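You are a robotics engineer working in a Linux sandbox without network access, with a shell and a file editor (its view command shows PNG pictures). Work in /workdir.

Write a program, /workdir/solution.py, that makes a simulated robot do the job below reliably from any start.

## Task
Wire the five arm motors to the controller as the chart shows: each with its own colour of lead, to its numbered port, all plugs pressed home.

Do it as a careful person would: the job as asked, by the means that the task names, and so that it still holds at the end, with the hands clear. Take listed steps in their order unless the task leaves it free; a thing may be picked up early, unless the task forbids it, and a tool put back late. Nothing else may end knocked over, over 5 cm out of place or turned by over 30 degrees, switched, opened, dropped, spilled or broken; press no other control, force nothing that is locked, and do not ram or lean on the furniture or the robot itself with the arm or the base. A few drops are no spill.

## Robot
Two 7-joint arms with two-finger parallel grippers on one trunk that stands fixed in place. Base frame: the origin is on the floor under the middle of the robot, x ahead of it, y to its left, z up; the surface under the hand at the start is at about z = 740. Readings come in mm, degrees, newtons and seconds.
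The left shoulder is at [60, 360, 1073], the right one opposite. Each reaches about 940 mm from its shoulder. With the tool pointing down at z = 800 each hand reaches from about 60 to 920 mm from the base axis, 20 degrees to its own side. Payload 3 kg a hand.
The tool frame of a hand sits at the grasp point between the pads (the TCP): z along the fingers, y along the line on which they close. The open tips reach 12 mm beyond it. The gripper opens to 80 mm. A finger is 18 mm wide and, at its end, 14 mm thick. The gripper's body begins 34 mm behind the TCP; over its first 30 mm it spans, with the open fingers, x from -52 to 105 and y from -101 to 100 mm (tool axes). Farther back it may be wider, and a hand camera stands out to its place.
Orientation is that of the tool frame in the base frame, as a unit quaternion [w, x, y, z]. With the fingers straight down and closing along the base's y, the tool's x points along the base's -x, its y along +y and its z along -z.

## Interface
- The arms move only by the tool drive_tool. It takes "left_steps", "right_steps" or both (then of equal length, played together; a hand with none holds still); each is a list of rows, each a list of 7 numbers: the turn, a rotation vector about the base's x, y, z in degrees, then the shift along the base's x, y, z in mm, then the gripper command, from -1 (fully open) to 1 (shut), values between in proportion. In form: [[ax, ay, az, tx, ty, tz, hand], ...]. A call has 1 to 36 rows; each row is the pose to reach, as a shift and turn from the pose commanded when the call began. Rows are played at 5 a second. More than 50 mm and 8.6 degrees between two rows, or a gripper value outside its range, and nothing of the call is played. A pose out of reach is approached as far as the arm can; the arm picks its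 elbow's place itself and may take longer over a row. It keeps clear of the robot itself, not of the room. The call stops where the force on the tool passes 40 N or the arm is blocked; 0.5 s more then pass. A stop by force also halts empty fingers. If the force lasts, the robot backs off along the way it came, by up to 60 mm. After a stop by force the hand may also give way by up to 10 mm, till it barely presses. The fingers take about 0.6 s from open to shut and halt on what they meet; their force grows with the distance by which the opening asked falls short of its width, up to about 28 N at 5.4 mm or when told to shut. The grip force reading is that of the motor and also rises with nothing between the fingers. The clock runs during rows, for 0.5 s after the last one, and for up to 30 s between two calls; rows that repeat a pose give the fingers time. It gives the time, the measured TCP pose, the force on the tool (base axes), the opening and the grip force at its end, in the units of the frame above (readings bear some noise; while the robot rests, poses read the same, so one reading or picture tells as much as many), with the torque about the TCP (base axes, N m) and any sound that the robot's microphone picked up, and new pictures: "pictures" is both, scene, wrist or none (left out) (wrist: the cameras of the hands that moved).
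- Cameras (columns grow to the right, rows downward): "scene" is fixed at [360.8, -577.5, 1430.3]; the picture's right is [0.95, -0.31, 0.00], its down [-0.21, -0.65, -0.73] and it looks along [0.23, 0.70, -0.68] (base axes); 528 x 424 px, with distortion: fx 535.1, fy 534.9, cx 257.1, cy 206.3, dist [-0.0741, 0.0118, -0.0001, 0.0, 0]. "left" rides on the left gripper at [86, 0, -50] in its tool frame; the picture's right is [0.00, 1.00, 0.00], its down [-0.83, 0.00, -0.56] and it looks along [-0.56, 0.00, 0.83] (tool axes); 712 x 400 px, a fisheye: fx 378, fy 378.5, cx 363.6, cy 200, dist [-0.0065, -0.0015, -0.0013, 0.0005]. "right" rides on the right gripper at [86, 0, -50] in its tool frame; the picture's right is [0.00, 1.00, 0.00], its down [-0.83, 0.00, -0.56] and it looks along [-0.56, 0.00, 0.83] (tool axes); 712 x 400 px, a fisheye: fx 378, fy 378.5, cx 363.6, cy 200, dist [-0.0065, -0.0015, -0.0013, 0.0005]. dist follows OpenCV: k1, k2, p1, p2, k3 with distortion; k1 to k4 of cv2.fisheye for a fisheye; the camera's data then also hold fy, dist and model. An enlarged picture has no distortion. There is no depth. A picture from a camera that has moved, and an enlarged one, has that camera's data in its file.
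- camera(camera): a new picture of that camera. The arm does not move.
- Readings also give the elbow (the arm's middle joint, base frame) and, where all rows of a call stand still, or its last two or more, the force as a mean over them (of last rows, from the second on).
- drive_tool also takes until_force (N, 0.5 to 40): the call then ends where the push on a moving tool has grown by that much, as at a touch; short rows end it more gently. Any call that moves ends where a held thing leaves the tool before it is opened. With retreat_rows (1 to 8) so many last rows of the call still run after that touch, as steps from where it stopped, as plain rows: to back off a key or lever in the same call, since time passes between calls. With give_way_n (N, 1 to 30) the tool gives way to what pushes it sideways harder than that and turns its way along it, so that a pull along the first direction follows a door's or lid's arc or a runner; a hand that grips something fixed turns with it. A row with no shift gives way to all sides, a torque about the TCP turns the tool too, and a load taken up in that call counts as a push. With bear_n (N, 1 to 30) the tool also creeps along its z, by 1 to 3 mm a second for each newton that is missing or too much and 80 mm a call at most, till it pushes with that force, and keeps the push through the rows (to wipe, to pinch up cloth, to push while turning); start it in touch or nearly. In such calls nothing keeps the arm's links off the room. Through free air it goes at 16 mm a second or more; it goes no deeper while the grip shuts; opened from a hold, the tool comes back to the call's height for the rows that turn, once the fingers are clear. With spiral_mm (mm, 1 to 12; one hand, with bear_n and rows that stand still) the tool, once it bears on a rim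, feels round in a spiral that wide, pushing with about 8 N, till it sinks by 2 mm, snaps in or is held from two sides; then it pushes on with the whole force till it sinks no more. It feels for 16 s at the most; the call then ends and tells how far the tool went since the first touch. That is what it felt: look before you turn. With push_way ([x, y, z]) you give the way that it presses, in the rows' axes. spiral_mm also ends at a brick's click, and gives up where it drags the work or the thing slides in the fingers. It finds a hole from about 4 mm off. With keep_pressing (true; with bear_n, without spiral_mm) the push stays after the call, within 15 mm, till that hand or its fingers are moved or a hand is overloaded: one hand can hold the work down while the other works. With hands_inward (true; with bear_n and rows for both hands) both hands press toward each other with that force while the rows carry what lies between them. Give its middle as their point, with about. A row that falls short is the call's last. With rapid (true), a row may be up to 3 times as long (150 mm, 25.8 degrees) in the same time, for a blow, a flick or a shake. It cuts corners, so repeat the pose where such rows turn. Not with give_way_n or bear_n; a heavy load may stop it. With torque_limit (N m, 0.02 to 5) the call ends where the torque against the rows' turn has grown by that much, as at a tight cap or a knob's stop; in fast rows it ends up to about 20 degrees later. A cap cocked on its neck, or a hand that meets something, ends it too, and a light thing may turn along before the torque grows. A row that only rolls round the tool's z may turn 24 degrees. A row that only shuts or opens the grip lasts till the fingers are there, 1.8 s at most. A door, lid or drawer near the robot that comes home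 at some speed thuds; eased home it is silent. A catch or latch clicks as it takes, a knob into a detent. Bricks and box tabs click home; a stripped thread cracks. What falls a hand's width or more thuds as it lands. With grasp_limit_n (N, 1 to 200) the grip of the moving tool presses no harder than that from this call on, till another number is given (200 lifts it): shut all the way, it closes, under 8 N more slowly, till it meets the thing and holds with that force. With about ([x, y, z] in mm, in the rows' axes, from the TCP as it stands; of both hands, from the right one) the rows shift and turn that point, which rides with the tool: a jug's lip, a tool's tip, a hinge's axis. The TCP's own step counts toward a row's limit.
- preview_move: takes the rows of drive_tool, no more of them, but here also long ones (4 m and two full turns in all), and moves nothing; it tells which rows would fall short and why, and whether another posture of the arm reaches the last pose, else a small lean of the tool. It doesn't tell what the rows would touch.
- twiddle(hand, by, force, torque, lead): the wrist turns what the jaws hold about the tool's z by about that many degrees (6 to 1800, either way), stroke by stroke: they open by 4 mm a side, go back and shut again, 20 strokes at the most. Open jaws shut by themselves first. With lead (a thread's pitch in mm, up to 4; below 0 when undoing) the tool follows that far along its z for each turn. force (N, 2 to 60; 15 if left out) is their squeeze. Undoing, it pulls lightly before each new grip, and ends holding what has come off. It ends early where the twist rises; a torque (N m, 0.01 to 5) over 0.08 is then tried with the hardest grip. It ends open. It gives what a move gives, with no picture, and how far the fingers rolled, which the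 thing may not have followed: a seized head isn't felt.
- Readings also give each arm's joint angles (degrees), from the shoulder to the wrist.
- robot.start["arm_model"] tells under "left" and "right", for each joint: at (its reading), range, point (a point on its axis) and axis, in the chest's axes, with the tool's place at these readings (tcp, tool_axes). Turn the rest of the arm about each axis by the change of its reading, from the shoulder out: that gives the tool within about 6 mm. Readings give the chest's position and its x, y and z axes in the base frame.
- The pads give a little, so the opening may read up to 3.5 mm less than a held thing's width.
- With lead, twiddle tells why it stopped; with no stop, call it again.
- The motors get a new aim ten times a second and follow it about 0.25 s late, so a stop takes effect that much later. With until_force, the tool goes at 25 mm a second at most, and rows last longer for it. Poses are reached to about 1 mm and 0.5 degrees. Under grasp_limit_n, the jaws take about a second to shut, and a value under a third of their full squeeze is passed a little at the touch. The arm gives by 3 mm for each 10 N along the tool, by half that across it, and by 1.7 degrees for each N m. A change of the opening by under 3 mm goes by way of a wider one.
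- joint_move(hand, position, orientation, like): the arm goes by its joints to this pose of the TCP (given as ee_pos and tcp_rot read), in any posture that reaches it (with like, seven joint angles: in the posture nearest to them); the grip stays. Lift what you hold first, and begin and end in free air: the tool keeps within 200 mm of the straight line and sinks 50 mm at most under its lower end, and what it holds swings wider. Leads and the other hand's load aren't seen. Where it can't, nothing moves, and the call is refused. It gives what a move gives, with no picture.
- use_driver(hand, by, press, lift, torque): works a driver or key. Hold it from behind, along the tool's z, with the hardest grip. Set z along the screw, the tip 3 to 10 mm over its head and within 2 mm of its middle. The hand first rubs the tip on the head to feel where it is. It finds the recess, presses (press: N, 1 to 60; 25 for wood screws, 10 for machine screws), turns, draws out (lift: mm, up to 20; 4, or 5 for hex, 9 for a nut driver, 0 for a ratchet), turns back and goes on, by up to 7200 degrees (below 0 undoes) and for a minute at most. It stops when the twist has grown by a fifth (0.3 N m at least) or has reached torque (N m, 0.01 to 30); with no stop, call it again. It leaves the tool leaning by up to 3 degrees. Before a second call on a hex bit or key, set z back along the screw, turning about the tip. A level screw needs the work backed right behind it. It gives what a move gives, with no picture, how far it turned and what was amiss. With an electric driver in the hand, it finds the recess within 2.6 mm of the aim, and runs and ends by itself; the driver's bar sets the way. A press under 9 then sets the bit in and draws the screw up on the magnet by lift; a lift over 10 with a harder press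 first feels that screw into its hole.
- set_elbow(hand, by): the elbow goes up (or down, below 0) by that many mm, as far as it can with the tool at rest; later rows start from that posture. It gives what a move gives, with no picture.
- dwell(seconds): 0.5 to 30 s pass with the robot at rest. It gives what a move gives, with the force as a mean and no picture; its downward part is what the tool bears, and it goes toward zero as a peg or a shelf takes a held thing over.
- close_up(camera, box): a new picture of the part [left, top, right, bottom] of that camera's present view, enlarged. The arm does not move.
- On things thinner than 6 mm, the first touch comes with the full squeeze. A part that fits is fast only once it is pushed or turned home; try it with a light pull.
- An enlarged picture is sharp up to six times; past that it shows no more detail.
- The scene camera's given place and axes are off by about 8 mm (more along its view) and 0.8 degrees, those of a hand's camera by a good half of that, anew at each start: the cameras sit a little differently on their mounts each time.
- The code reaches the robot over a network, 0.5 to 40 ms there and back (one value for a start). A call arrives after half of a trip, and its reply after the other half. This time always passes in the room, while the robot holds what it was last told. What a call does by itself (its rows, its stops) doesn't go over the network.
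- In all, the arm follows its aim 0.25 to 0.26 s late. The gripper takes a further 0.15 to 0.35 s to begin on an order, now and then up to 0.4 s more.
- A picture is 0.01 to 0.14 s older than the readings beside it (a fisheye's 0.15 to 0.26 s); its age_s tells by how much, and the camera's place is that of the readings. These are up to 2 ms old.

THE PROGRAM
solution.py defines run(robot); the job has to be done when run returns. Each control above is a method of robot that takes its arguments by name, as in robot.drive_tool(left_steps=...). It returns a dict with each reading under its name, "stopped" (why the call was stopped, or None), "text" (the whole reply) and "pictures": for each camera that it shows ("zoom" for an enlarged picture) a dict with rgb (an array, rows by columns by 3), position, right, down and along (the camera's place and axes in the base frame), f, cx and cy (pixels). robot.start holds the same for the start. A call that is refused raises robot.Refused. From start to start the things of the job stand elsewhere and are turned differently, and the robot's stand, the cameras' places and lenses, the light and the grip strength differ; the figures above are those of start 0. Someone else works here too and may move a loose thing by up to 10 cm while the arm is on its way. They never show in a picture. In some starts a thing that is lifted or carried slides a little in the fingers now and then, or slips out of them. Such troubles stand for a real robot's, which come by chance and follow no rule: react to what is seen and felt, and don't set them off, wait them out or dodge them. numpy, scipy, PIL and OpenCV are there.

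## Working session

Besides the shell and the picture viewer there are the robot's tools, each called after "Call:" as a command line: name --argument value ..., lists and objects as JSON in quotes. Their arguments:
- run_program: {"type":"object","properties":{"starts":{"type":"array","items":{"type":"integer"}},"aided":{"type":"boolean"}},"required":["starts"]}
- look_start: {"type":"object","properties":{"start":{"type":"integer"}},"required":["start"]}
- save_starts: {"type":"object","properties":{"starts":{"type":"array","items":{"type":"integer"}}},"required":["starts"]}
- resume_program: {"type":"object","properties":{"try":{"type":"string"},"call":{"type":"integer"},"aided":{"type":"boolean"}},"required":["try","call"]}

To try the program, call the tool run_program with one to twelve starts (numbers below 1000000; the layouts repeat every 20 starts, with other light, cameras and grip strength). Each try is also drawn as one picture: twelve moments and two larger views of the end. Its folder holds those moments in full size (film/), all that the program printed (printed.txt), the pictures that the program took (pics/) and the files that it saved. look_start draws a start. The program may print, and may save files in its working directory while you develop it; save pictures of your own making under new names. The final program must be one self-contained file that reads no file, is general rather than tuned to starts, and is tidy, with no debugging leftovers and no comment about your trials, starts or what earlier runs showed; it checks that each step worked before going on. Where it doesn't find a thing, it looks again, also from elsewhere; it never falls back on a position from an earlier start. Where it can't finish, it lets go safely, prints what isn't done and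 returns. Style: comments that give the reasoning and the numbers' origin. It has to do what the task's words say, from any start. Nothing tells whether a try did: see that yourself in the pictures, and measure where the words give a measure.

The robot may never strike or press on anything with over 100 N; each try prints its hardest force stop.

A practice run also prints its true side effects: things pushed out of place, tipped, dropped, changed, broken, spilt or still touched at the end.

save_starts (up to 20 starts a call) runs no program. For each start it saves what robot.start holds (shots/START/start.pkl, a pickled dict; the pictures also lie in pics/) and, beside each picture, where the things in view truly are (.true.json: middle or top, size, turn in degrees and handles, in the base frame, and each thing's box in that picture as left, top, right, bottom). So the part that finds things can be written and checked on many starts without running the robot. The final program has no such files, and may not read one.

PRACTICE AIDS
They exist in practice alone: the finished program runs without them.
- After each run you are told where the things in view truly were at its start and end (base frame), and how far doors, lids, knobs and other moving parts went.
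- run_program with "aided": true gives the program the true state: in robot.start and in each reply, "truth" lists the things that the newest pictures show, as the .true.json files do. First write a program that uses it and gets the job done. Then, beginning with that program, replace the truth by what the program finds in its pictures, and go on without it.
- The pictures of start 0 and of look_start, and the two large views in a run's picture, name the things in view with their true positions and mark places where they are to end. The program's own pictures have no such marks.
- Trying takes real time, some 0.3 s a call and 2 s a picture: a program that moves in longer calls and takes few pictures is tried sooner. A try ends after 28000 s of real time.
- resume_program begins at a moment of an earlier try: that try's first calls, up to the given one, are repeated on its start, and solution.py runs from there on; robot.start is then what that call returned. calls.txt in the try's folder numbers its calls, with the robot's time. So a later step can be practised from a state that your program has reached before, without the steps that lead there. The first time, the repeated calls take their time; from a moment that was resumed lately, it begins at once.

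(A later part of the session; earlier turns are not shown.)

```bash
cd /workdir; ls -la . src dev; cat src/a_base.py
```

```text
.:
total 23604
drwxr-xr-x  8 agent agent    4096 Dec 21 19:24 .
drwxr-xr-x 22 root  root     4096 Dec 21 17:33 ..
drwxr-xr-x  2 agent agent    4096 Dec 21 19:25 dev
-rw-r--r--  1 agent agent 1539302 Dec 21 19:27 m.png
-rw-r--r--  1 agent agent 3037430 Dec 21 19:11 m2.png
-rw-r--r--  1 agent agent 3268299 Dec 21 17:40 m_left0.png
-rw-r--r--  1 agent agent 3274597 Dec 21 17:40 m_left1.png
-rw-r--r--  1 agent agent 3432344 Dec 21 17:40 m_right0.png
-rw-r--r--  1 agent agent 3530602 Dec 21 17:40 m_right1.png
-rw-r--r--  1 agent agent 3062209 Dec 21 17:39 m_scene0.png
-rw-r--r--  1 agent agent 2972972 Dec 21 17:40 m_scene1.png
drwxr-xr-x  2 agent agent    4096 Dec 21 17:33 pics
drwxr-xr-x 13 agent agent    4096 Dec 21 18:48 runs
drwxr-xr-x 22 agent agent    4096 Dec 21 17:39 shots
-rw-r--r--  1 agent agent    9180 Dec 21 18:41 solution.py
drwxr-xr-x  2 agent agent    4096 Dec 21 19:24 src
drwxr-xr-x  3 agent agent    4096 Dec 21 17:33 start0

dev:
total 84792
drwxr-xr-x 2 agent agent     4096 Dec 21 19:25 .
drwxr-xr-x 8 agent agent     4096 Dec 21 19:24 ..
-rw-r--r-- 1 agent agent     5345 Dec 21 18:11 base.py
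-rw-r--r-- 1 agent agent     4220 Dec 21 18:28 base2.py
-rw-r--r-- 1 agent agent     4482 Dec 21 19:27 boards.pkl
-rw-r--r-- 1 agent agent     1365 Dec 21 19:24 draw.py
-rw-r--r-- 1 agent agent     1203 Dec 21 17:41 e1.py
-rw-r--r-- 1 agent agent     1692 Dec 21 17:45 e2.py
-rw-r--r-- 1 agent agent     1209 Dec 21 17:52 e3.py
-rw-r--r-- 1 agent agent     1814 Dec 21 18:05 e4.py
-rw-r--r-- 1 agent agent     2011 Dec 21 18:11 e5.py
-rw-r--r-- 1 agent agent     3536 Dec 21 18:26 e6.py
-rw-r--r-- 1 agent agent     4960 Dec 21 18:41 e7.py
-rw-r--r-- 1 agent agent     1384 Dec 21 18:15 kin.py
-rw-r--r-- 1 agent agent      493 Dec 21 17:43 mont.py
-rw-r--r-- 1 agent agent 43360121 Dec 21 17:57 obs_004_start0.pkl
-rw-r--r-- 1 agent agent 43362906 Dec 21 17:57 obs_004_start20.pkl
-rw-r--r-- 1 agent agent      705 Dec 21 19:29 t.py
-rw-r--r-- 1 agent agent     1518 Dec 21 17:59 t2.py
-rw-r--r-- 1 agent agent     1784 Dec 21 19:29 t3.py
-rw-r--r-- 1 agent agent     8474 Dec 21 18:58 vis.py

src:
total 28
drwxr-xr-x 2 agent agent  4096 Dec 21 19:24 .
drwxr-xr-x 8 agent agent  4096 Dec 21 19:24 ..
-rw-r--r-- 1 agent agent 16076 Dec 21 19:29 a_base.py
-rw-r--r-- 1 agent agent  2226 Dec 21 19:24 b_plugs.py
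"""Wire five arm motors to their controller, as the chart on the table shows.

A lead lies flat, but its plugs go into the sockets from above, so both plugs need a new grip.
For each lead the arm that will reach its port is the "port hand", the other the "motor hand":

1. The port hand lifts the lead by one plug, so that the other plug hangs nose down.
2. The motor hand takes the hanging plug from the side and offers its rear to the port hand,
   which lets the first plug go and grips this one from behind.
3. The motor hand takes the plug that now hangs, slanting, so that it can set it from the front.
4. The port hand presses its plug into the port, then the motor hand its plug into the motor.

The next step always follows from what the hands are felt to hold, so a slip only sets the
sequence back. Lengths are in mm, angles in degrees. Sizes of things were measured in pictures.
"""
import itertools

import cv2
import numpy as np
from scipy.optimize import least_squares, linear_sum_assignment
from scipy.spatial.transform import Rotation

HANDS = ('left', 'right')
SIDE = {'left': 1, 'right': -1}
OTHER = {'left': 'right', 'right': 'left'}
UP = np.array([0.0, 0.0, 1.0])
COLOURS = ('red', 'yellow', 'green', 'blue', 'white')
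MOTORS = ('WAIST', 'SHOULDER', 'ELBOW', 'WRIST', 'GRIPPER')
PORTS = ('1', '2', '3', '4', '5')

# Board frame: origin in the rim of the middle motor's socket, x toward the controller, z up.
# Motors and ports both count from the left, 62 apart; the rims are 50 above the table.
SOCKETS = {name: np.array([x, 62.0 * (2 - row), 0.0])
           for x, names in ((0, MOTORS), (109, PORTS)) for row, name in enumerate(names)}
BOARD_HEIGHT = 50
TABLE_Z = 740

# Plug frame: origin in the body's front face, z along the nose, y across the 17 mm width.
BODY, NOSE = 24.0, 7.7


class Trouble(Exception):
    """A step did not work; the job goes on from whatever the hands still hold."""


# ---------------------------------------------------------------------------------- geometry

def unit(v):
    return v / (np.linalg.norm(v, axis=-1, keepdims=True) + 1e-12)


def turn(vector):
    return Rotation.from_rotvec(vector, degrees=True).as_matrix()


def rotvec(R):
    return Rotation.from_matrix(R).as_rotvec(degrees=True)


def heading(angle):
    return np.array([np.cos(np.radians(angle)), np.sin(np.radians(angle)), 0.0])


def azimuth(v):
    return np.degrees(np.arctan2(v[1], v[0]))


def wrap(angle, period=360):
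    return (angle + period / 2) % period - period / 2


def aim(angle, pitch):
    """Tool axes for fingers that point toward an azimuth and down by pitch, the camera below."""
    ahead, t = heading(angle), np.radians(pitch)
    x, z = -UP * np.cos(t) - ahead * np.sin(t), ahead * np.cos(t) - UP * np.sin(t)
    return np.column_stack([x, np.cross(z, x), z])


def inward(hand):
    return -90 * SIDE[hand]


def grid(*axes):
    return np.stack(np.meshgrid(*axes, indexing='ij'), -1).astype(float)


class Pose:
    """A frame's origin p and axes R; calling it carries points out of that frame."""

    def __init__(self, p, R=np.eye(3)):
        self.p, self.R = np.array(p, float), R

    def __call__(self, points):
        return self.p + np.asarray(points) @ self.R.T

    def __matmul__(self, other):
        return Pose(self(other.p), self.R @ other.R)

    def __add__(self, shift):
        return Pose(self.p + shift, self.R)

    def inverse(self):
        return Pose(-self.p @ self.R, self.R.T)

    def back(self, distance):
        return self + -distance * self.R[:, 2]


def depth_in(points, low, high):
    """How far points lie inside a box; below zero outside it."""
    return np.minimum(points - low, np.subtract(high, points)).min(-1)


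# ---------------------------------------------------------------------------------- pictures

class View:
    """A picture with its camera. seat: the mount's error (shift, turn) in the camera's axes."""

    def __init__(self, picture, seat=np.zeros(6)):
        self.picture, self.rgb = picture, picture['rgb']
        axes = np.array([picture[k] for k in ('right', 'down', 'along')], float).T
        self.position = picture['position'] + axes @ seat[:3]
        self.axes = axes @ turn(seat[3:])
        self.focal = np.array([picture['f'], picture.get('fy', picture['f'])])
        self.centre = np.array([picture['cx'], picture['cy']])

    def project(self, points):
        X = (points - self.position) @ self.axes
        r = np.hypot(X[..., 0], X[..., 1]) + 1e-9
        k = self.picture.get('dist', (0, 0))
        if self.picture.get('model') == 'fisheye':
            t = np.arctan2(r, X[..., 2])
            spread = t * np.polyval([k[3], k[2], k[1], k[0], 1], t * t)
        else:
            t = r / np.maximum(X[..., 2], 1e-3)
            spread = t * np.polyval([k[1], k[0], 1], np.minimum(t * t, 1))
        return self.centre + self.focal * X[..., :2] * (spread / r)[..., None]

    def ray(self, pixel):
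        """The line of sight through a pixel of an enlarged (undistorted) picture."""
        return self.axes @ unit(np.r_[(pixel - self.centre) / self.focal, 1.0])

    def scale(self, point):
        """Pixels for each mm at that point."""
        return self.focal[0] / np.linalg.norm(point - self.position)

    def sample(self, image, points):
        """The image's values where the points appear; NaN outside it."""
        uv = self.project(points).astype(np.float32)
        values = cv2.remap(image.astype(np.float32, copy=False), uv.reshape(-1, *uv.shape[-2:]),
                           None, cv2.INTER_LINEAR, borderValue=(np.nan,) * 4)
        return values.reshape(uv.shape[:-1] + image.shape[2:])


def tint(rgb, colour):
    """How much each pixel has a lead's colour, 0 to 1. Ratios keep shade from mattering."""
    rgb = rgb.astype(np.float32)
    r, g, b = np.moveaxis(rgb, -1, 0)
    total = r + g + b + 30
    if colour == 'white':
        spread = (np.maximum(np.maximum(r, g), b) - np.minimum(np.minimum(r, g), b)) / total
        return np.clip(total / 150 - 1.6, 0, 1) * np.clip(2 - 13 * spread, 0, 1)
    # The second number is the excess that the lead's plastic shows. The other terms keep out
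    # orange, bare wood and the mat's bluish green.
    excess, full = {'red': (r - np.maximum(g, b) - 2 * np.abs(g - b), 0.3),
                    'yellow': (np.minimum(r, g) - b - 0.5 * np.abs(r - g) - 0.06 * total, 0.2),
                    'green': (g - np.maximum(r, b) - 0.7 * np.maximum(b - r, 0), 0.17),
                    'blue': (b - np.maximum(r, g) - 0.03 * total, 0.16)}[colour]
    return np.clip(excess / total / full, 0, 1)


def blobs(mask, least_width):
    """Areas and centres (column, row) of the mask's parts that are at least that many px wide."""
    disc = cv2.getStructuringElement(cv2.MORPH_ELLIPSE, (int(least_width) | 1,) * 2)
    solid = cv2.morphologyEx(mask.astype(np.uint8), cv2.MORPH_OPEN, disc)
    _, _, stats, centres = cv2.connectedComponentsWithStats(solid)
    return zip(stats[1:, cv2.CC_STAT_AREA], centres[1:])


# --------------------------------------------------------------------------- board and chart

MOTOR_ROW = ([-24, -145, -50], [18, 145, 0])
CONTROLLER = ([79, -148, -50], [133, 148, 0])
PLATE = ([-43, -165, -50], [135, 165, -46])


def search(points, rate, middle, span, steps):
    """The best rated upright pose for a pattern of points, and its rating.

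    middle and span are x, y and yaw, steps the first grid's; finer grids follow round the best.
    """
    best, span, steps = (np.array(v, float) for v in (middle, span, steps))
    for _ in range(3):
        tried = best + grid(*map(np.arange, -span, span + 1e-6, steps)).reshape(-1, 3)
        turned = points @ turn(tried[:, 2:] * UP).transpose(0, 2, 1)
        score = np.nan_to_num(rate(turned + (tried * [1, 1, 0])[:, None]), nan=-1)
        best, span, steps = tried[score.argmax()], 2 * steps, steps / 3
    return Pose(best * [1, 1, 0], turn(best[2] * UP)), score.max()


def find_board(views):
    """The board's pose to about 15 mm, or None: two rows whose tops are dark in every view."""
    rows = 62 * np.arange(-2, 3)
    # Pairs of points inside and outside an edge, off the print: both rears and both ends.
    edges = [(grid([7], rows), grid([28], rows)), (grid([118], rows), grid([146], rows))]
    edges += [(grid([-4, 6, 104, 113, 122], [134 * end]), grid([-4, 6, 104, 113, 122], [160 * end]))
              for end in (-1, 1)]
    points = np.c_[np.concatenate([side.reshape(5, 2) for edge in edges for side in edge]),
                   np.full(40, TABLE_Z + BOARD_HEIGHT)]
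    images = []
    for view in views:
        _, g, b = np.moveaxis(view.rgb + 10.0, -1, 0)
        light = np.log(np.clip(g, 55, 120)) + 2 * np.clip(1 - b / g, 0.05, 0.25)  # the mat counts as light
        images.append(cv2.GaussianBlur(light, (0, 0), 4))

    def rate(world):
        light = np.fmax.reduce([view.sample(image, world) for view, image in zip(views, images)])
        contrast = np.diff(light.reshape(-1, 4, 2, 5), axis=2)[:, :, 0]
        return contrast.mean((1, 2)) - 0.5 * contrast.std((1, 2))

    place, score = search(points, rate, [600, 0, 0], [204, 300, 30], [12, 12, 6])
    if score > 0.2:
        return place + (TABLE_Z + BOARD_HEIGHT) * UP


def find_socket(view, place, radius, sizes=(1,)):
    """The middle of a socket's bright rim (9.1 x 14.3, 0.85 wide) near a pose, or None."""
    pitch = 0.25
    n = int(radius / pitch)
    plane = grid(np.arange(-26 - n, 27 + n), np.arange(-37 - n, 38 + n), [0])[:, :, 0] * pitch
    flat = view.sample(view.rgb[..., 0], place(plane))
    if np.isnan(flat).mean() > 0.6:
        return None
    scores = []
    for size in sizes:
        outside = (np.abs(plane[n:-n, n:-n, :2]) / size - [4.55, 7.15]).max(-1)
        rim = np.clip(1.4 - np.abs(outside + 0.425) / 0.5, 0, 1).astype(np.float32)
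        score = cv2.matchTemplate(np.nan_to_num(flat), rim, cv2.TM_CCOEFF_NORMED,
                                  mask=((outside > -1) & (outside < 1.5)).astype(np.float32))
        scores.append(np.where(np.abs(score) < 0.999, score, 0))
    score = max(scores, key=np.max)
    i, j = np.unravel_index(score.argmax(), score.shape)
    if score[i, j] < 0.65 or not (0 < i < 2 * n and 0 < j < 2 * n):
        return None
    peak = [(c - a) / (2 * (2 * b - a - c) + 1e-9)
            for a, b, c in (score[i - 1:i + 2, j], score[i, j - 1:j + 2])]
    return place([(i + peak[0] - n) * pitch, (j + peak[1] - n) * pitch, 0])


def calibrate(board, pictures):
    """The board's exact pose and both cameras' seats, from (hand, picture) pairs of the board.

    A seat error turns with the hand and the board does not, which tells the two apart.
    """
    def unpack(x):
        return (Pose(board.p + x[:3], turn(x[3] * UP) @ board.R),
                {'left': x[4:10], 'right': x[10:16]}, x[16:].reshape(-1, 3))

    def misses(x):
        place, seats, wobble = unpack(x)
        views = [View(picture, seats[hand]) for hand, picture in pictures]
        seen = [(views[k].project(place(SOCKETS[name]) + wobble[k]) - pixel)
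                / views[k].scale(place.p) / 0.12 for k, name, pixel in sightings]
        # Rims are found to about 0.12, each picture's pose is off by about 0.4, and the table's
        # height is given.
        return np.concatenate(seen + [wobble.ravel() / 0.4, [x[2] / 0.4],
                                      x[4:16] / np.tile([8, 8, 8, 0.6, 0.6, 0.6], 2)])

    x = np.zeros(16 + 3 * len(pictures))
    # At first a camera may sit 12 mm too high or low, which changes a rim's size by 6 %.
    for radius, sizes in ((26, (0.95, 1, 1.05)), (4, (1,))):
        place, seats, _ = unpack(x)
        sightings = []
        for k, (hand, picture) in enumerate(pictures):
            view = View(picture, seats[hand])
            for name, socket in SOCKETS.items():
                found = find_socket(view, place @ Pose(socket), radius, sizes)
                if found is not None:
                    sightings.append((k, name, view.project(found)))
        if min(sum(pictures[k][0] == hand for k, _, _ in sightings) for hand in HANDS) < 8:
            return None
        for loss in ('soft_l1', 'cauchy'):
            x = least_squares(misses, x, loss=loss, f_scale=2, max_nfev=25).x
    return unpack(x)[:2]


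# The chart is an A3 sheet that leans back by 28. Chart frame: origin under the middle of the
# sheet, x to the rear, y to the reader's left. ROWS are measured up the sheet.
SLOPE = np.array([np.sin(np.radians(28)), 0, np.cos(np.radians(28))])
ROWS = 209 - 44.5 * np.arange(5)


def on_sheet(right, up):
    across, along = np.meshgrid(right, up)
    return along[..., None] * SLOPE - across[..., None] * np.array([0, 1, 0])


def find_chart(views, board):
    """The chart's pose, by its column of colour bars and of digits on even paper, or None."""
    ink = on_sheet([-50, -30, -10, 80, 100, 121, 165], ROWS).reshape(-1, 3)
    paper = np.concatenate([on_sheet([-203, -64, 137, 195], ROWS).reshape(-1, 3),
                            on_sheet([-45, 35, 115], ROWS - 18).reshape(-1, 3),
                            on_sheet([-45, 115], ROWS + 18).reshape(-1, 3)])
    images = [cv2.GaussianBlur(np.log(view.rgb.min(-1) + 15.0), (0, 0), 1.5) for view in views]

    def rate(world):
        light = np.array([view.sample(image, world) for view, image in zip(views, images)])
        dark, even = np.split(np.nan_to_num(light, nan=4.0), [len(ink)], -1)
        return (even.mean(-1) - dark.mean(-1) - 0.5 * even.std(-1)).mean(0)

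    table = (board.p[2] - BOARD_HEIGHT) * UP
    place, score = search(np.concatenate([ink, paper]) + table, rate,
                          [*board([270, 0, 0])[:2], 0], [140, 276, 30], [10, 12, 6])
    if score > 0.3:
        return place + table


def glyphs(ink, shape):
    """The ink's bounding box at a standard size, ready to be correlated."""
    rows, columns = np.flatnonzero(ink.sum(1) > 1), np.flatnonzero(ink.sum(0) > 1)
    if min(len(rows), len(columns)) < 3:
        return np.zeros(shape[0] * shape[1])
    box = ink[rows[0]:rows[-1] + 1, columns[0]:columns[-1] + 1].astype(np.float32)
    box = cv2.GaussianBlur(cv2.resize(box, shape, interpolation=cv2.INTER_AREA), (0, 0), 1.2)
    return unit(box.ravel() - box.mean())


def likeness(cell, words, shape):
    """How well the print in a cell of the chart matches each of the words."""
    grey = np.nan_to_num(cell.mean(-1))
    seen = glyphs(grey < np.percentile(grey, [5, 90]).mean(), shape)
    # The chart's letters have no serifs, but its 1 has a foot.
    drawn = [cv2.putText(np.zeros((80, 400), np.uint8), word, (10, 62),
                         cv2.FONT_HERSHEY_COMPLEX if word == '1' else cv2.FONT_HERSHEY_SIMPLEX,
                         2, 1, 7) for word in words]
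    return [seen @ glyphs(ink, shape) for ink in drawn]


def read_chart(views, chart):
    """[(motor, colour, port)], or None. Each value is used once, which settles doubtful ones."""
    scores = np.zeros((3, 5, 5))
    for view, (row, up) in itertools.product(views, enumerate(ROWS)):
        def cell(left, right, half):
            sheet = on_sheet(np.arange(left, right, 0.5), up - np.arange(-half, half, 0.5))
            return view.sample(view.rgb, chart(sheet))
        bar = np.nan_to_num(cell(85, 120, 6))
        scores[0, row] += likeness(cell(-202, -63, 16), MOTORS, (80, 14))
        scores[1, row] += [tint(bar, c).mean() if c != 'white' else 0.25 for c in COLOURS]
        scores[2, row] += likeness(cell(142, 190, 19), PORTS, (14, 20))
    picks = [linear_sum_assignment(score, maximize=True)[1] for score in scores]
    if min(score[range(5), pick].min() for score, pick in zip(scores, picks)) > 0.2:
        return [(MOTORS[m], COLOURS[c], PORTS[p]) for m, c, p in zip(*picks)]


def chart_depth(points, chart):
    """How far points lie inside the chart's stand (420 wide, 193 deep, 265 high)."""
    local = chart.inverse()(points)
    behind = local[..., 0] * SLOPE[2] - local[..., 2] * SLOPE[0]
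    return np.minimum(behind, depth_in(local, [0, -210, -50], [193, 210, 265]))
```

```bash
cd /workdir; cat src/b_plugs.py; echo ------; cat dev/vis.py
```

```text
# ------------------------------------------------------------------------------------- plugs

def lying_plugs(view, colour, table_z, around, radius):
    """[(score, pose)] of that colour's plugs on the table, best first.

    Laid on the plane through its middle, a body's outline is centred whatever the viewpoint.
    Its direction is the one with the black boot behind and the bright nose ahead.
    """
    pitch = 1.0
    span = np.arange(-radius, radius, pitch)
    plane = grid(around[0] + span, around[1] + span, [table_z + 6])[:, :, 0]
    coloured = tint(view.rgb, colour)
    light = np.log(view.rgb.astype(np.float32) + 10)
    marks = np.dstack([coloured, light.max(-1), light.min(-1)])
    parts = [grid([-5], [-5, 0, 5], [-20, -12, -4]), grid([0], [-17, 17], [-20, -12, -4]),
             grid([-1], [0], [-27, -29, -31]), grid([-1], [-8, 8], [-31, -34]),
             grid([-3], [-3, 0, 3], [3, 5.5])]
    points = np.concatenate([part.reshape(-1, 3) for part in parts]) + [0, 0, BODY / 2]
    cuts = np.cumsum([part.size // 3 for part in parts])[:-1]
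    turns = np.array([aim(angle, 0) for angle in range(0, 360, 4)])
    shifts = grid(*[np.arange(-4.5, 5, 1.5)] * 2, [0]).reshape(-1, 1, 1, 3)
    found = []
    for area, (j, i) in blobs(view.sample(coloured, plane) > 0.5, 9 / pitch):
        if not 200 < area * pitch ** 2 < 1300:
            continue
        middle = plane[0, 0] + [i * pitch, j * pitch, 0]
        values = view.sample(marks, middle + shifts + points @ turns.transpose(0, 2, 1))
        body, flank, boot, beside, nose = (part.mean(2) for part in np.split(values, cuts, 2))
        score = np.nan_to_num(body[..., 0] - flank[..., 0]
                              + 0.5 * np.minimum(np.minimum(beside[..., 1], body[..., 1]) - boot[..., 1], 1.2)
                              + 0.3 * np.minimum(nose[..., 2] - boot[..., 2], 2))
        weight = np.exp(30 * (score - score.max()))
        weight /= weight.sum()
        middle = middle + weight.sum(1) @ shifts[:, 0, 0]
        R = aim(azimuth(weight.sum(0) @ turns[:, :, 2]), 0)
        if score.max() > 0.3:
            found.append((score.max(), Pose(middle, R).back(-BODY / 2)))
    return sorted(found, key=lambda plug: -plug[0])
------
import itertools
import cv2
import numpy as np
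from scipy.optimize import least_squares, linear_sum_assignment
from scipy.spatial.transform import Rotation

UP = np.array([0.0, 0.0, 1.0])
def unit(v):
    return v / (np.linalg.norm(v, axis=-1, keepdims=True) + 1e-12)
def turn(rotvec):
    return Rotation.from_rotvec(rotvec, degrees=True).as_matrix()
def rotvec(R):
    return Rotation.from_matrix(R).as_rotvec(degrees=True)
def heading(azimuth):
    return np.array([np.cos(np.radians(azimuth)), np.sin(np.radians(azimuth)), 0.0])
def frame(x, z):
    return np.column_stack([x, np.cross(z, x), z])

class View:
    def __init__(self, picture, seat=np.zeros(6)):
        self.picture = picture
        self.rgb = picture['rgb'].astype(np.float32)
        axes = np.array([picture[k] for k in ('right', 'down', 'along')], float).T
        self.position = picture['position'] + axes @ seat[:3]
        self.axes = axes @ turn(seat[3:])
        self.focal = np.array([picture['f'], picture.get('fy', picture['f'])])
        self.centre = np.array([picture['cx'], picture['cy']])

    def project(self, points):
        X = (points - self.position) @ self.axes
        r = np.hypot(X[..., 0], X[..., 1]) + 1e-9
        k = self.picture.get('dist', (0, 0))
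        if self.picture.get('model') == 'fisheye':
            t = np.arctan2(r, X[..., 2]); t2 = t * t
            spread = t * (1 + t2 * (k[0] + t2 * (k[1] + t2 * (k[2] + t2 * k[3]))))
        else:
            t = r / np.maximum(X[..., 2], 1e-3); t2 = np.minimum(t * t, 1)
            spread = t * (1 + t2 * (k[0] + t2 * k[1]))
        return self.centre + self.focal * X[..., :2] * (spread / r)[..., None]

    def ray(self, pixel):
        xy = (np.asarray(pixel) - self.centre) / self.focal
        r = np.linalg.norm(xy) + 1e-9
        z = r / np.tan(r) if self.picture.get('model') == 'fisheye' else 1.0
        return self.axes @ unit(np.r_[xy, z])

    def sample(self, image, points):
        uv = self.project(points).astype(np.float32)
        flat = uv.reshape(-1, uv.shape[-2], 2)
        values = cv2.remap(image, flat, None, cv2.INTER_LINEAR, borderValue=(np.nan,) * 4)
        return values.reshape(uv.shape[:-1] + image.shape[2:])

def tint(rgb, colour):
    r, g, b = np.moveaxis(rgb, -1, 0)
    total = r + g + b + 30
    if colour == 'white':
        spread = (rgb.max(-1) - rgb.min(-1)) / total
        return np.clip(rgb.min(-1) / 130, 0, 1.3) * np.clip(1.6 - 9 * spread, 0, 1)
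    excess, full = {'red': (r - np.maximum(g, b) - np.abs(g - b), 0.35), 'green': (g - np.maximum(r, b), 0.2),
                    'blue': (b - np.maximum(r, g), 0.19),
                    'yellow': (np.minimum(r, g) - b - 0.5 * np.abs(r - g), 0.27)}[colour]
    return np.clip(excess / total / full, 0, 1)

# plug frame: origin in the body's front face, z along the nose, y across the 17 mm width
BOXES = [(np.array([0, 0, -12.0]), np.array([6, 8.5, 12.0]), 1.2), (np.array([0, 0, 2.0]), np.array([3.5, 6.0, 6.0]), 0.6)]
def plug_edges():
    rows = []
    for k, (middle, half, radius) in enumerate(BOXES):
        for a, b, c in ((0, 1, 2), (1, 2, 0), (2, 0, 1)):
            count = int(half[a] / 1.2) + 1
            for sb, sc, t in itertools.product((-1, 1), (-1, 1), np.linspace(-1, 1, count)):
                along, n1, n2 = np.eye(3)[[a, b, c]] * [[1], [sb], [sc]]
                point = middle + along * t * (half[a] - radius - 0.5) + n1 * (half[b] - radius) + n2 * (half[c] - radius)
                if k == 0 or point[2] > 0.5:
                    rows.append((point, along, n1, n2, radius, k))
    return [np.array(column) for column in zip(*rows)]
EDGES = plug_edges()
def plug_outline(eyes):
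    """eyes S x 3 in the plug frame -> points, normals, weights"""
    core, along, n1, n2, radius, box = EDGES
    sight = core - eyes[:, None]
    faces = ((sight * n1).sum(-1) < 0).astype(int) + ((sight * n2).sum(-1) < 0)
    normal = unit(np.cross(along, sight))
    normal *= np.sign((normal * (n1 + n2)).sum(-1) + 1e-9)[..., None]
    points = core + radius[:, None] * np.where((faces == 1)[..., None], normal, unit(n1 + n2))
    middle, half = (np.array([BOXES[1][i], BOXES[0][i]])[box] for i in (0, 1))
    back = 1 / (eyes[:, None] - points + 1e-9)
    t1, t2 = (middle - half - points) * back, (middle + half - points) * back
    hidden = np.maximum(np.minimum(t1, t2).max(-1), 0) < np.maximum(t1, t2).min(-1)
    length = np.sqrt(np.maximum(1 - (unit(sight) * along).sum(-1) ** 2, 0))
    return points, normal, np.array([0, 1, 0.4])[faces] * ~hidden * length

def fit_plug(view, colour, places, turns, slack, reaches=(5, 4, 3, 2, 2, 1.4, 1.4, 1, 1, .7, .7, .7)):
    p0, R0 = np.array(places, float), np.array(turns, float)
    p, R = p0.copy(), R0.copy()
    image = np.dstack([np.log(view.rgb + 20), (0.0 if colour == 'white' else 0.7) * tint(view.rgb, colour)])
    per_mm = view.focal[0] / np.linalg.norm(p.mean(0) - view.position)
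    stiff = np.diag(1 / np.r_[slack[:3], np.radians(slack[3:])] ** 2)
    steps = np.linspace(-1, 1, 14); middles = (steps[1:] + steps[:-1]) / 2
    for i, reach in enumerate(reaches):
        if i == 0 or reach != reaches[i - 1]:
            blurred = cv2.GaussianBlur(image, (0, 0), max(0.5, 0.08 * reach * per_mm))
        points, normal, weight = plug_outline(np.einsum('sji,sj->si', R, view.position - p))
        world, across = p[:, None] + points @ R.transpose(0, 2, 1), normal @ R.transpose(0, 2, 1)
        profile = view.sample(blurred, world[:, :, None] + across[:, :, None] * (reach * steps)[:, None])
        jump = np.nan_to_num(np.linalg.norm(np.diff(profile, axis=2), axis=-1))
        jump = np.maximum(jump - np.median(jump, axis=-1, keepdims=True), 0)
        best = np.clip((np.sqrt(jump) * np.exp(-middles ** 2)).argmax(-1), 1, len(middles) - 2)
        a, b, c = (np.take_along_axis(jump, (best + k)[..., None], -1)[..., 0] for k in (-1, 0, 1))
        offset = reach * (middles[best] + (steps[1] - steps[0]) * (c - a) / (a + b + c + 1e-6))
        clear = (a + b + c) ** 2 / ((a + b + c) ** 2 + 0.08 ** 2)
        J = np.concatenate([normal, np.cross(points, normal)], -1)
        drift = np.c_[np.einsum('sji,sj->si', R, p - p0), np.radians(rotvec(R0.transpose(0, 2, 1) @ R))]
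        move = np.zeros((len(p), 6))
        for width in (0.6, 0.3, 0.2):
            miss = offset - np.einsum('ski,si->sk', J, move)
            w = weight * clear / (1 + (miss / (width * reach)) ** 2) ** 2 / (0.7 * reach) ** 2
            JW = J.transpose(0, 2, 1) * w[:, None]
            move = np.linalg.solve(JW @ J + stiff, JW @ offset[..., None] - stiff @ drift[..., None])[..., 0]
        p, R = p + np.einsum('sij,sj->si', R, move[:, :3]), R @ turn(np.degrees(move[:, 3:]))
    score = (weight * clear * np.exp(-(miss / (0.3 * reach)) ** 2)).sum(1) / weight.sum(1)
    k = score.argmax()
    return p[k], R[k], score[k]

def hanging_blobs(view, colour, guess, radius):
    distance = np.linalg.norm(guess - view.position); per_mm = view.focal[0] / distance
    if colour == 'white':
        grey = view.rgb.mean(-1)
        small = cv2.resize(grey, None, fx=1 / per_mm, fy=1 / per_mm, interpolation=cv2.INTER_AREA)
        back = cv2.resize(cv2.medianBlur(small.astype(np.uint8), 61), grey.shape[::-1]).astype(np.float32)
        mask = np.abs(cv2.GaussianBlur(grey, (0, 0), 1) - back) > 0.07 * back + 2
    else:
        mask = tint(cv2.GaussianBlur(view.rgb, (0, 0), 1), colour) > 0.5
    disc = cv2.getStructuringElement(cv2.MORPH_ELLIPSE, (int(7 * per_mm) | 1,) * 2)
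    _, _, stats, centres = cv2.connectedComponentsWithStats(cv2.morphologyEx(mask.astype(np.uint8), cv2.MORPH_OPEN, disc))
    found = []
    for area, centre in zip(stats[1:, 4], centres[1:]):
        place = view.position + view.ray(centre) * view.focal[0] * np.sqrt((500 if colour == 'white' else 430) / area)
        if np.linalg.norm(place - guess) < radius:
            found.append(place)
    return sorted(found, key=lambda place: np.linalg.norm(place - guess))[:3]

def find_hanging(view, colour, guess, radius=90):
    best = None, None, 0
    for middle in hanging_blobs(view, colour, guess, radius):
        turns = [turn(tilt) @ frame(heading(yaw), -UP) for yaw in range(0, 180, 30)
                 for tilt in ([0, 0, 0], [18, 0, 0], [-18, 0, 0], [0, 18, 0], [0, -18, 0])]
        fit = fit_plug(view, colour, [middle + 11 * R[:, 2] for R in turns], turns, np.array([12, 12, 12, 15, 15, 25.]))
        best = max(best, fit, key=lambda f: f[2])
    return best
```

```bash
cd /workdir; cat dev/base2.py; echo ------; cat dev/draw.py; echo -----; cat dev/t3.py; echo ----; cat dev/kin.py
```

```text
import numpy as np, cv2, pickle, time, os, re
from scipy.spatial.transform import Rotation as Rot
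np.set_printoptions(precision=1, suppress=True, linewidth=200)
UP = np.array([0, 0, 1.]); HANDS = ('left', 'right'); SIDE = {'left': 1, 'right': -1}
OTHER = {'left': 'right', 'right': 'left'}
def turn(axis, d): return Rot.from_rotvec(np.asarray(axis, float) * d, degrees=True).as_matrix()
def heading(az): return np.array([np.cos(np.radians(az)), np.sin(np.radians(az)), 0])
def frame(x, z): return np.column_stack([x, np.cross(z, x), z])
def upright(az=180): return frame(heading(az), -UP)      # camera toward az
def level(az, pitch=0):
    t = np.radians(pitch); d = heading(az)
    return frame(-UP * np.cos(t) - d * np.sin(t), d * np.cos(t) - UP * np.sin(t))
def qmat(q): return Rot.from_quat([q[1], q[2], q[3], q[0]]).as_matrix()
def rotvec(R): return Rot.from_matrix(R).as_rotvec(degrees=True)
def which():
    m = re.findall(r'start(\d+)', os.getcwd()); return int(m[-1]) if m else None
class Bot:
    def __init__(s, robot):
        s.r = robot; s.last = robot.start; s.n = 0
        s.grip = {h: 1.0 if s.last[h + '_grasp_force'] > 8 else float(np.clip(1 - s.last[h + '_gripper_width'] / 40, -1, 1)) for h in HANDS}
        s.cmd = {h: s.pose(h) for h in HANDS}
    def pose(s, h): return np.array(s.last[h + '_ee_pos'], float), qmat(s.last[h + '_tcp_rot'])
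    def go(s, goals, step=40, deg=7, hold=0, ease=True, **kw):
        ways = {}
        for h, (p, R) in goals.items():
            p0, R0 = s.cmd[h]; p = p0 if p is None else np.asarray(p, float); R = R0 if R is None else R
            ways[h] = p0, R0, p - p0, rotvec(R @ R0.T)
        n = max(max(np.linalg.norm(d) / step, np.linalg.norm(v) / deg) for _, _, d, v in ways.values())
        sp = np.ones(max(1, int(np.ceil(n))))
        if ease and n > 1: sp = np.r_[.25, .6, sp[1:], .6, .25]
        fs = np.r_[np.cumsum(sp) / sp.sum(), np.ones(hold)]; f0 = 0
        for k in range(0, len(fs), 36):
            part = fs[k:k + 36]
            rows = {h + '_steps': [[*map(float, v * (f - f0)), *map(float, d * (f - f0)), s.grip[h]] for f in part] for h, (_, _, d, v) in ways.items()}
            s.last = s.r.drive_tool(**rows, **kw); f0 = part[-1]
            for h, (p0, R0, d, v) in ways.items(): s.cmd[h] = p0 + d * f0, turn(v, f0) @ R0
            extra = [l for l in s.last['text'].split('\n') if not l.startswith(('time_s', 'left', 'right', 'chest', 'truth'))]
            if extra: print('   NOTE', extra)
            if s.last['stopped'] or 'bear_n' in kw:
                for h in ways: s.cmd[h] = s.pose(h)
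                break
        return s.last
    def move(s, h, p=None, R=None, **kw): return s.go({h: (p, R)}, **kw)
    def jaws(s, h, mm, hold=0):
        s.grip[h] = 1 - mm / 40; return s.move(h, hold=hold)
    def settle(s, h, p, R, tol=.5):
        for i in range(4):
            q, Q = s.pose(h); e = p - q; er = rotvec(R @ Q.T)
            if np.abs(e).max() < tol and np.abs(er).max() < .6: break
            s.move(h, s.cmd[h][0] + e, turn(er, 1) @ s.cmd[h][1])
    def plugs(s, col, r=None):
        r = r or s.r.camera(camera='scene')
        o = [(np.array(t['centre']), t.get('yaw'), t.get('tilt')) for t in r.get('truth', []) if t['name'] == col + ' plug']
        print('   plugs', r.get('time_s'), [(list(map(int, a)), b, c) for a, b, c in o]); return o
    def keep(s, name, rep):
        s.n += 1; pickle.dump(rep, open(f'{s.n:02d}{name}.pkl', 'wb')); return rep
    def zoom(s, h, P, name, mm=45):
        p, R = s.pose(h); X = R.T @ (P - p) - [86, 0, -50]
        X = np.array([X[1], X @ [-.83, 0, -.56], X @ [-.56, 0, .83]]); r = np.hypot(*X[:2]); t = np.arctan2(r, X[2])
        u = np.array([360, 200]) + 378 * t * X[:2] / r; w = min(195, 378 * mm / np.linalg.norm(X))
        u = np.clip(u, w, np.array([712, 400]) - w)
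        return s.keep(name, s.r.close_up(camera=h, box=[int(u[0] - w), int(u[1] - w), int(u[0] + w), int(u[1] + w)]))
    def show(s, h, tag=''):
        l = s.last
        print(tag, h[0], 't', l['time_s'], l[h + '_ee_pos'], 'e', s.pose(h)[0] - s.cmd[h][0], 'F', l[h + '_ft_force'], 'w', l[h + '_gripper_width'], l[h + '_grasp_force'], 'q', np.round(l[h + '_joint angles']).astype(int))
------
import pickle, glob, time, json
np.set_printoptions(precision=1, suppress=True, linewidth=200)
def overlay(view, pose, size=400, text='', mm=28):
    p, R = pose.p, pose.R
    pts, nor, w = plug_outline((R.T @ (view.position - p))[None]); uv = view.project(p + pts[0] @ R.T)
    c = view.project(p - 12 * R[:, 2]); half = mm * view.scale(p); k = size / 2 / half
    im = cv2.warpAffine(view.rgb, np.array([[k, 0, size / 2 - k * c[0]], [0, k, size / 2 - k * c[1]]]), (size, size), flags=cv2.INTER_CUBIC)
    for (u, v), ww in zip((uv - c) * k + size / 2, w[0]):
        if ww > 0: cv2.circle(im, (int(u * 8), int(v * 8)), 9, (0, 255, 255) if ww > .4 else (255, 0, 255), -1, cv2.LINE_AA, 3)
    cv2.putText(im, text, (4, 14), 0, .45, (255, 255, 0)); return im
def sheet(ims, n, name='m.png'):
    ims = ims + [ims[0] * 0] * (-len(ims) % n); cv2.imwrite(name, np.vstack([np.hstack(ims[i:i + n]) for i in range(0, len(ims), n)])[..., ::-1])
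def descr(q): return f"c {q([0,0,-8])} yaw {azimuth(q.R[:,1]):.0f} tilt {np.degrees(np.arccos(-q.R[2, 2])):.1f}"
def seat_from_tool(d):
    A = np.array([[0, 1, 0], [-.826, 0, -.563], [-.563, 0, .826]]); return np.r_[A @ d[:3], A @ d[3:]]
def truth(n):
    T={}
    for f in glob.glob(f'shots/{n}/pics/*.true.json'):
        for t in json.load(open(f))['things']: T[(t['name'],tuple(t['centre']))]=t
    return list(T.values())
-----
for f in ('src/a_base.py','src/b_plugs.py','dev/draw.py'): exec(open(f).read())
B=pickle.load(open('dev/boards.pkl','rb')); ims=[]; st={c:[] for c in COLOURS}; t0=time.process_time(); N=0
for n in range(20):
    s=pickle.load(open(f'shots/{n}/start.pkl','rb')); T=truth(n); board=Pose(B[n][0]); chart=B[n][1] and Pose(*B[n][1])
    for h in HANDS:
        v=View(s['pictures'][h])
        for c in COLOURS:
            F=lying_plugs(v,c,740,[620,SIDE[h]*150],350); N+=1
            P=[t for t in T if t['name']==c+' plug']
            for sc,q in F:
                t=min(P,key=lambda t:np.linalg.norm(q([0,0,-8])-t['centre'])); d=np.linalg.norm(q([0,0,-8])-t['centre'])
                nose=t['yaw']+(-90 if c in('red','green','white') else 90); e=wrap(azimuth(q.R[:,2])-nose)
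                inside=depth_in(board.inverse()(q.p)*[1,1,0]-[0,0,48],*PLATE)>-5 or chart_depth(q.p+[0,0,1],chart)>0
                if d<22: st[c].append((sc,e,np.linalg.norm(q.p-v.position)))
                elif not inside: print('false',n,h,c,q.p.round(),round(sc,2))
            for t in P:
                u=v.project(np.array(t['centre'],float))
                if 25<u[0]<687 and 25<u[1]<290 and t['centre'][1]*SIDE[h]>60 and not any(np.linalg.norm(q([0,0,-8])-t['centre'])<22 for _,q in F):
                    print('miss',n,h,c,t['centre']); a=cv2.getRectSubPix(v.rgb,(50,50),tuple(map(float,u))); m=cv2.getRectSubPix(tint(v.rgb,c),(50,50),tuple(map(float,u)))
                    ims.append(cv2.resize(np.hstack([a,np.dstack([(m*255).astype(np.uint8)]*3)]),None,fx=3,fy=3))
for c,L in st.items():
    L=np.array(L); print(c,len(L),'score',np.percentile(L[:,0],[0,10,50]).round(2).tolist(),'yaw err',np.percentile(abs(L[:,1]),[50,90,100]))
print((time.process_time()-t0)/N)
if ims: sheet(ims,5)
----
class Chain:
    def __init__(s, start, h):
        m = start['arm_model'][h]; C = np.array(start['chest axes'], float).T; c = np.array(start['chest position'], float)
        s.at = np.array(m['at']); s.lo, s.hi = np.array(m['range'], float).T
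        s.pt = np.array(m['point']) @ C.T + c; s.ax = np.array(m['axis']) @ C.T; s.ax /= np.linalg.norm(s.ax, axis=1)[:, None]
        s.tcp = C @ m['tcp'] + c; s.R = C @ np.array(m['tool_axes']).T
    def fk(s, q):
        Rs = Rot.from_rotvec(s.ax * np.radians(q - s.at)[:, None]).as_matrix(); R = np.eye(3); t = np.zeros(3); P = []; A = []
        for i in range(7):
            P.append(R @ s.pt[i] + t); A.append(R @ s.ax[i]); t = t + R @ (s.pt[i] - Rs[i] @ s.pt[i]); R = R @ Rs[i]
        return R @ s.tcp + t, R @ s.R, np.array(P), np.array(A)
    def ik(s, p, R, q, n=60):
        q = np.array(q, float)
        for _ in range(n):
            pp, RR, P, A = s.fk(q); e = np.r_[(p - pp) / 300, Rot.from_matrix(R @ RR.T).as_rotvec()]
            if np.linalg.norm(e) < 1e-3: return q
            J = np.vstack([np.cross(A, pp - P).T / 300, A.T])
            for _ in range(2):
                d = np.degrees(J.T @ np.linalg.solve(J @ J.T + 2e-3 * np.eye(6), e))
                J = J * ~(((q >= s.hi) & (d > 0)) | ((q <= s.lo) & (d < 0)))
            q = np.clip(q + d * min(1, 25 / np.abs(d).max()), s.lo, s.hi)
        return None
```

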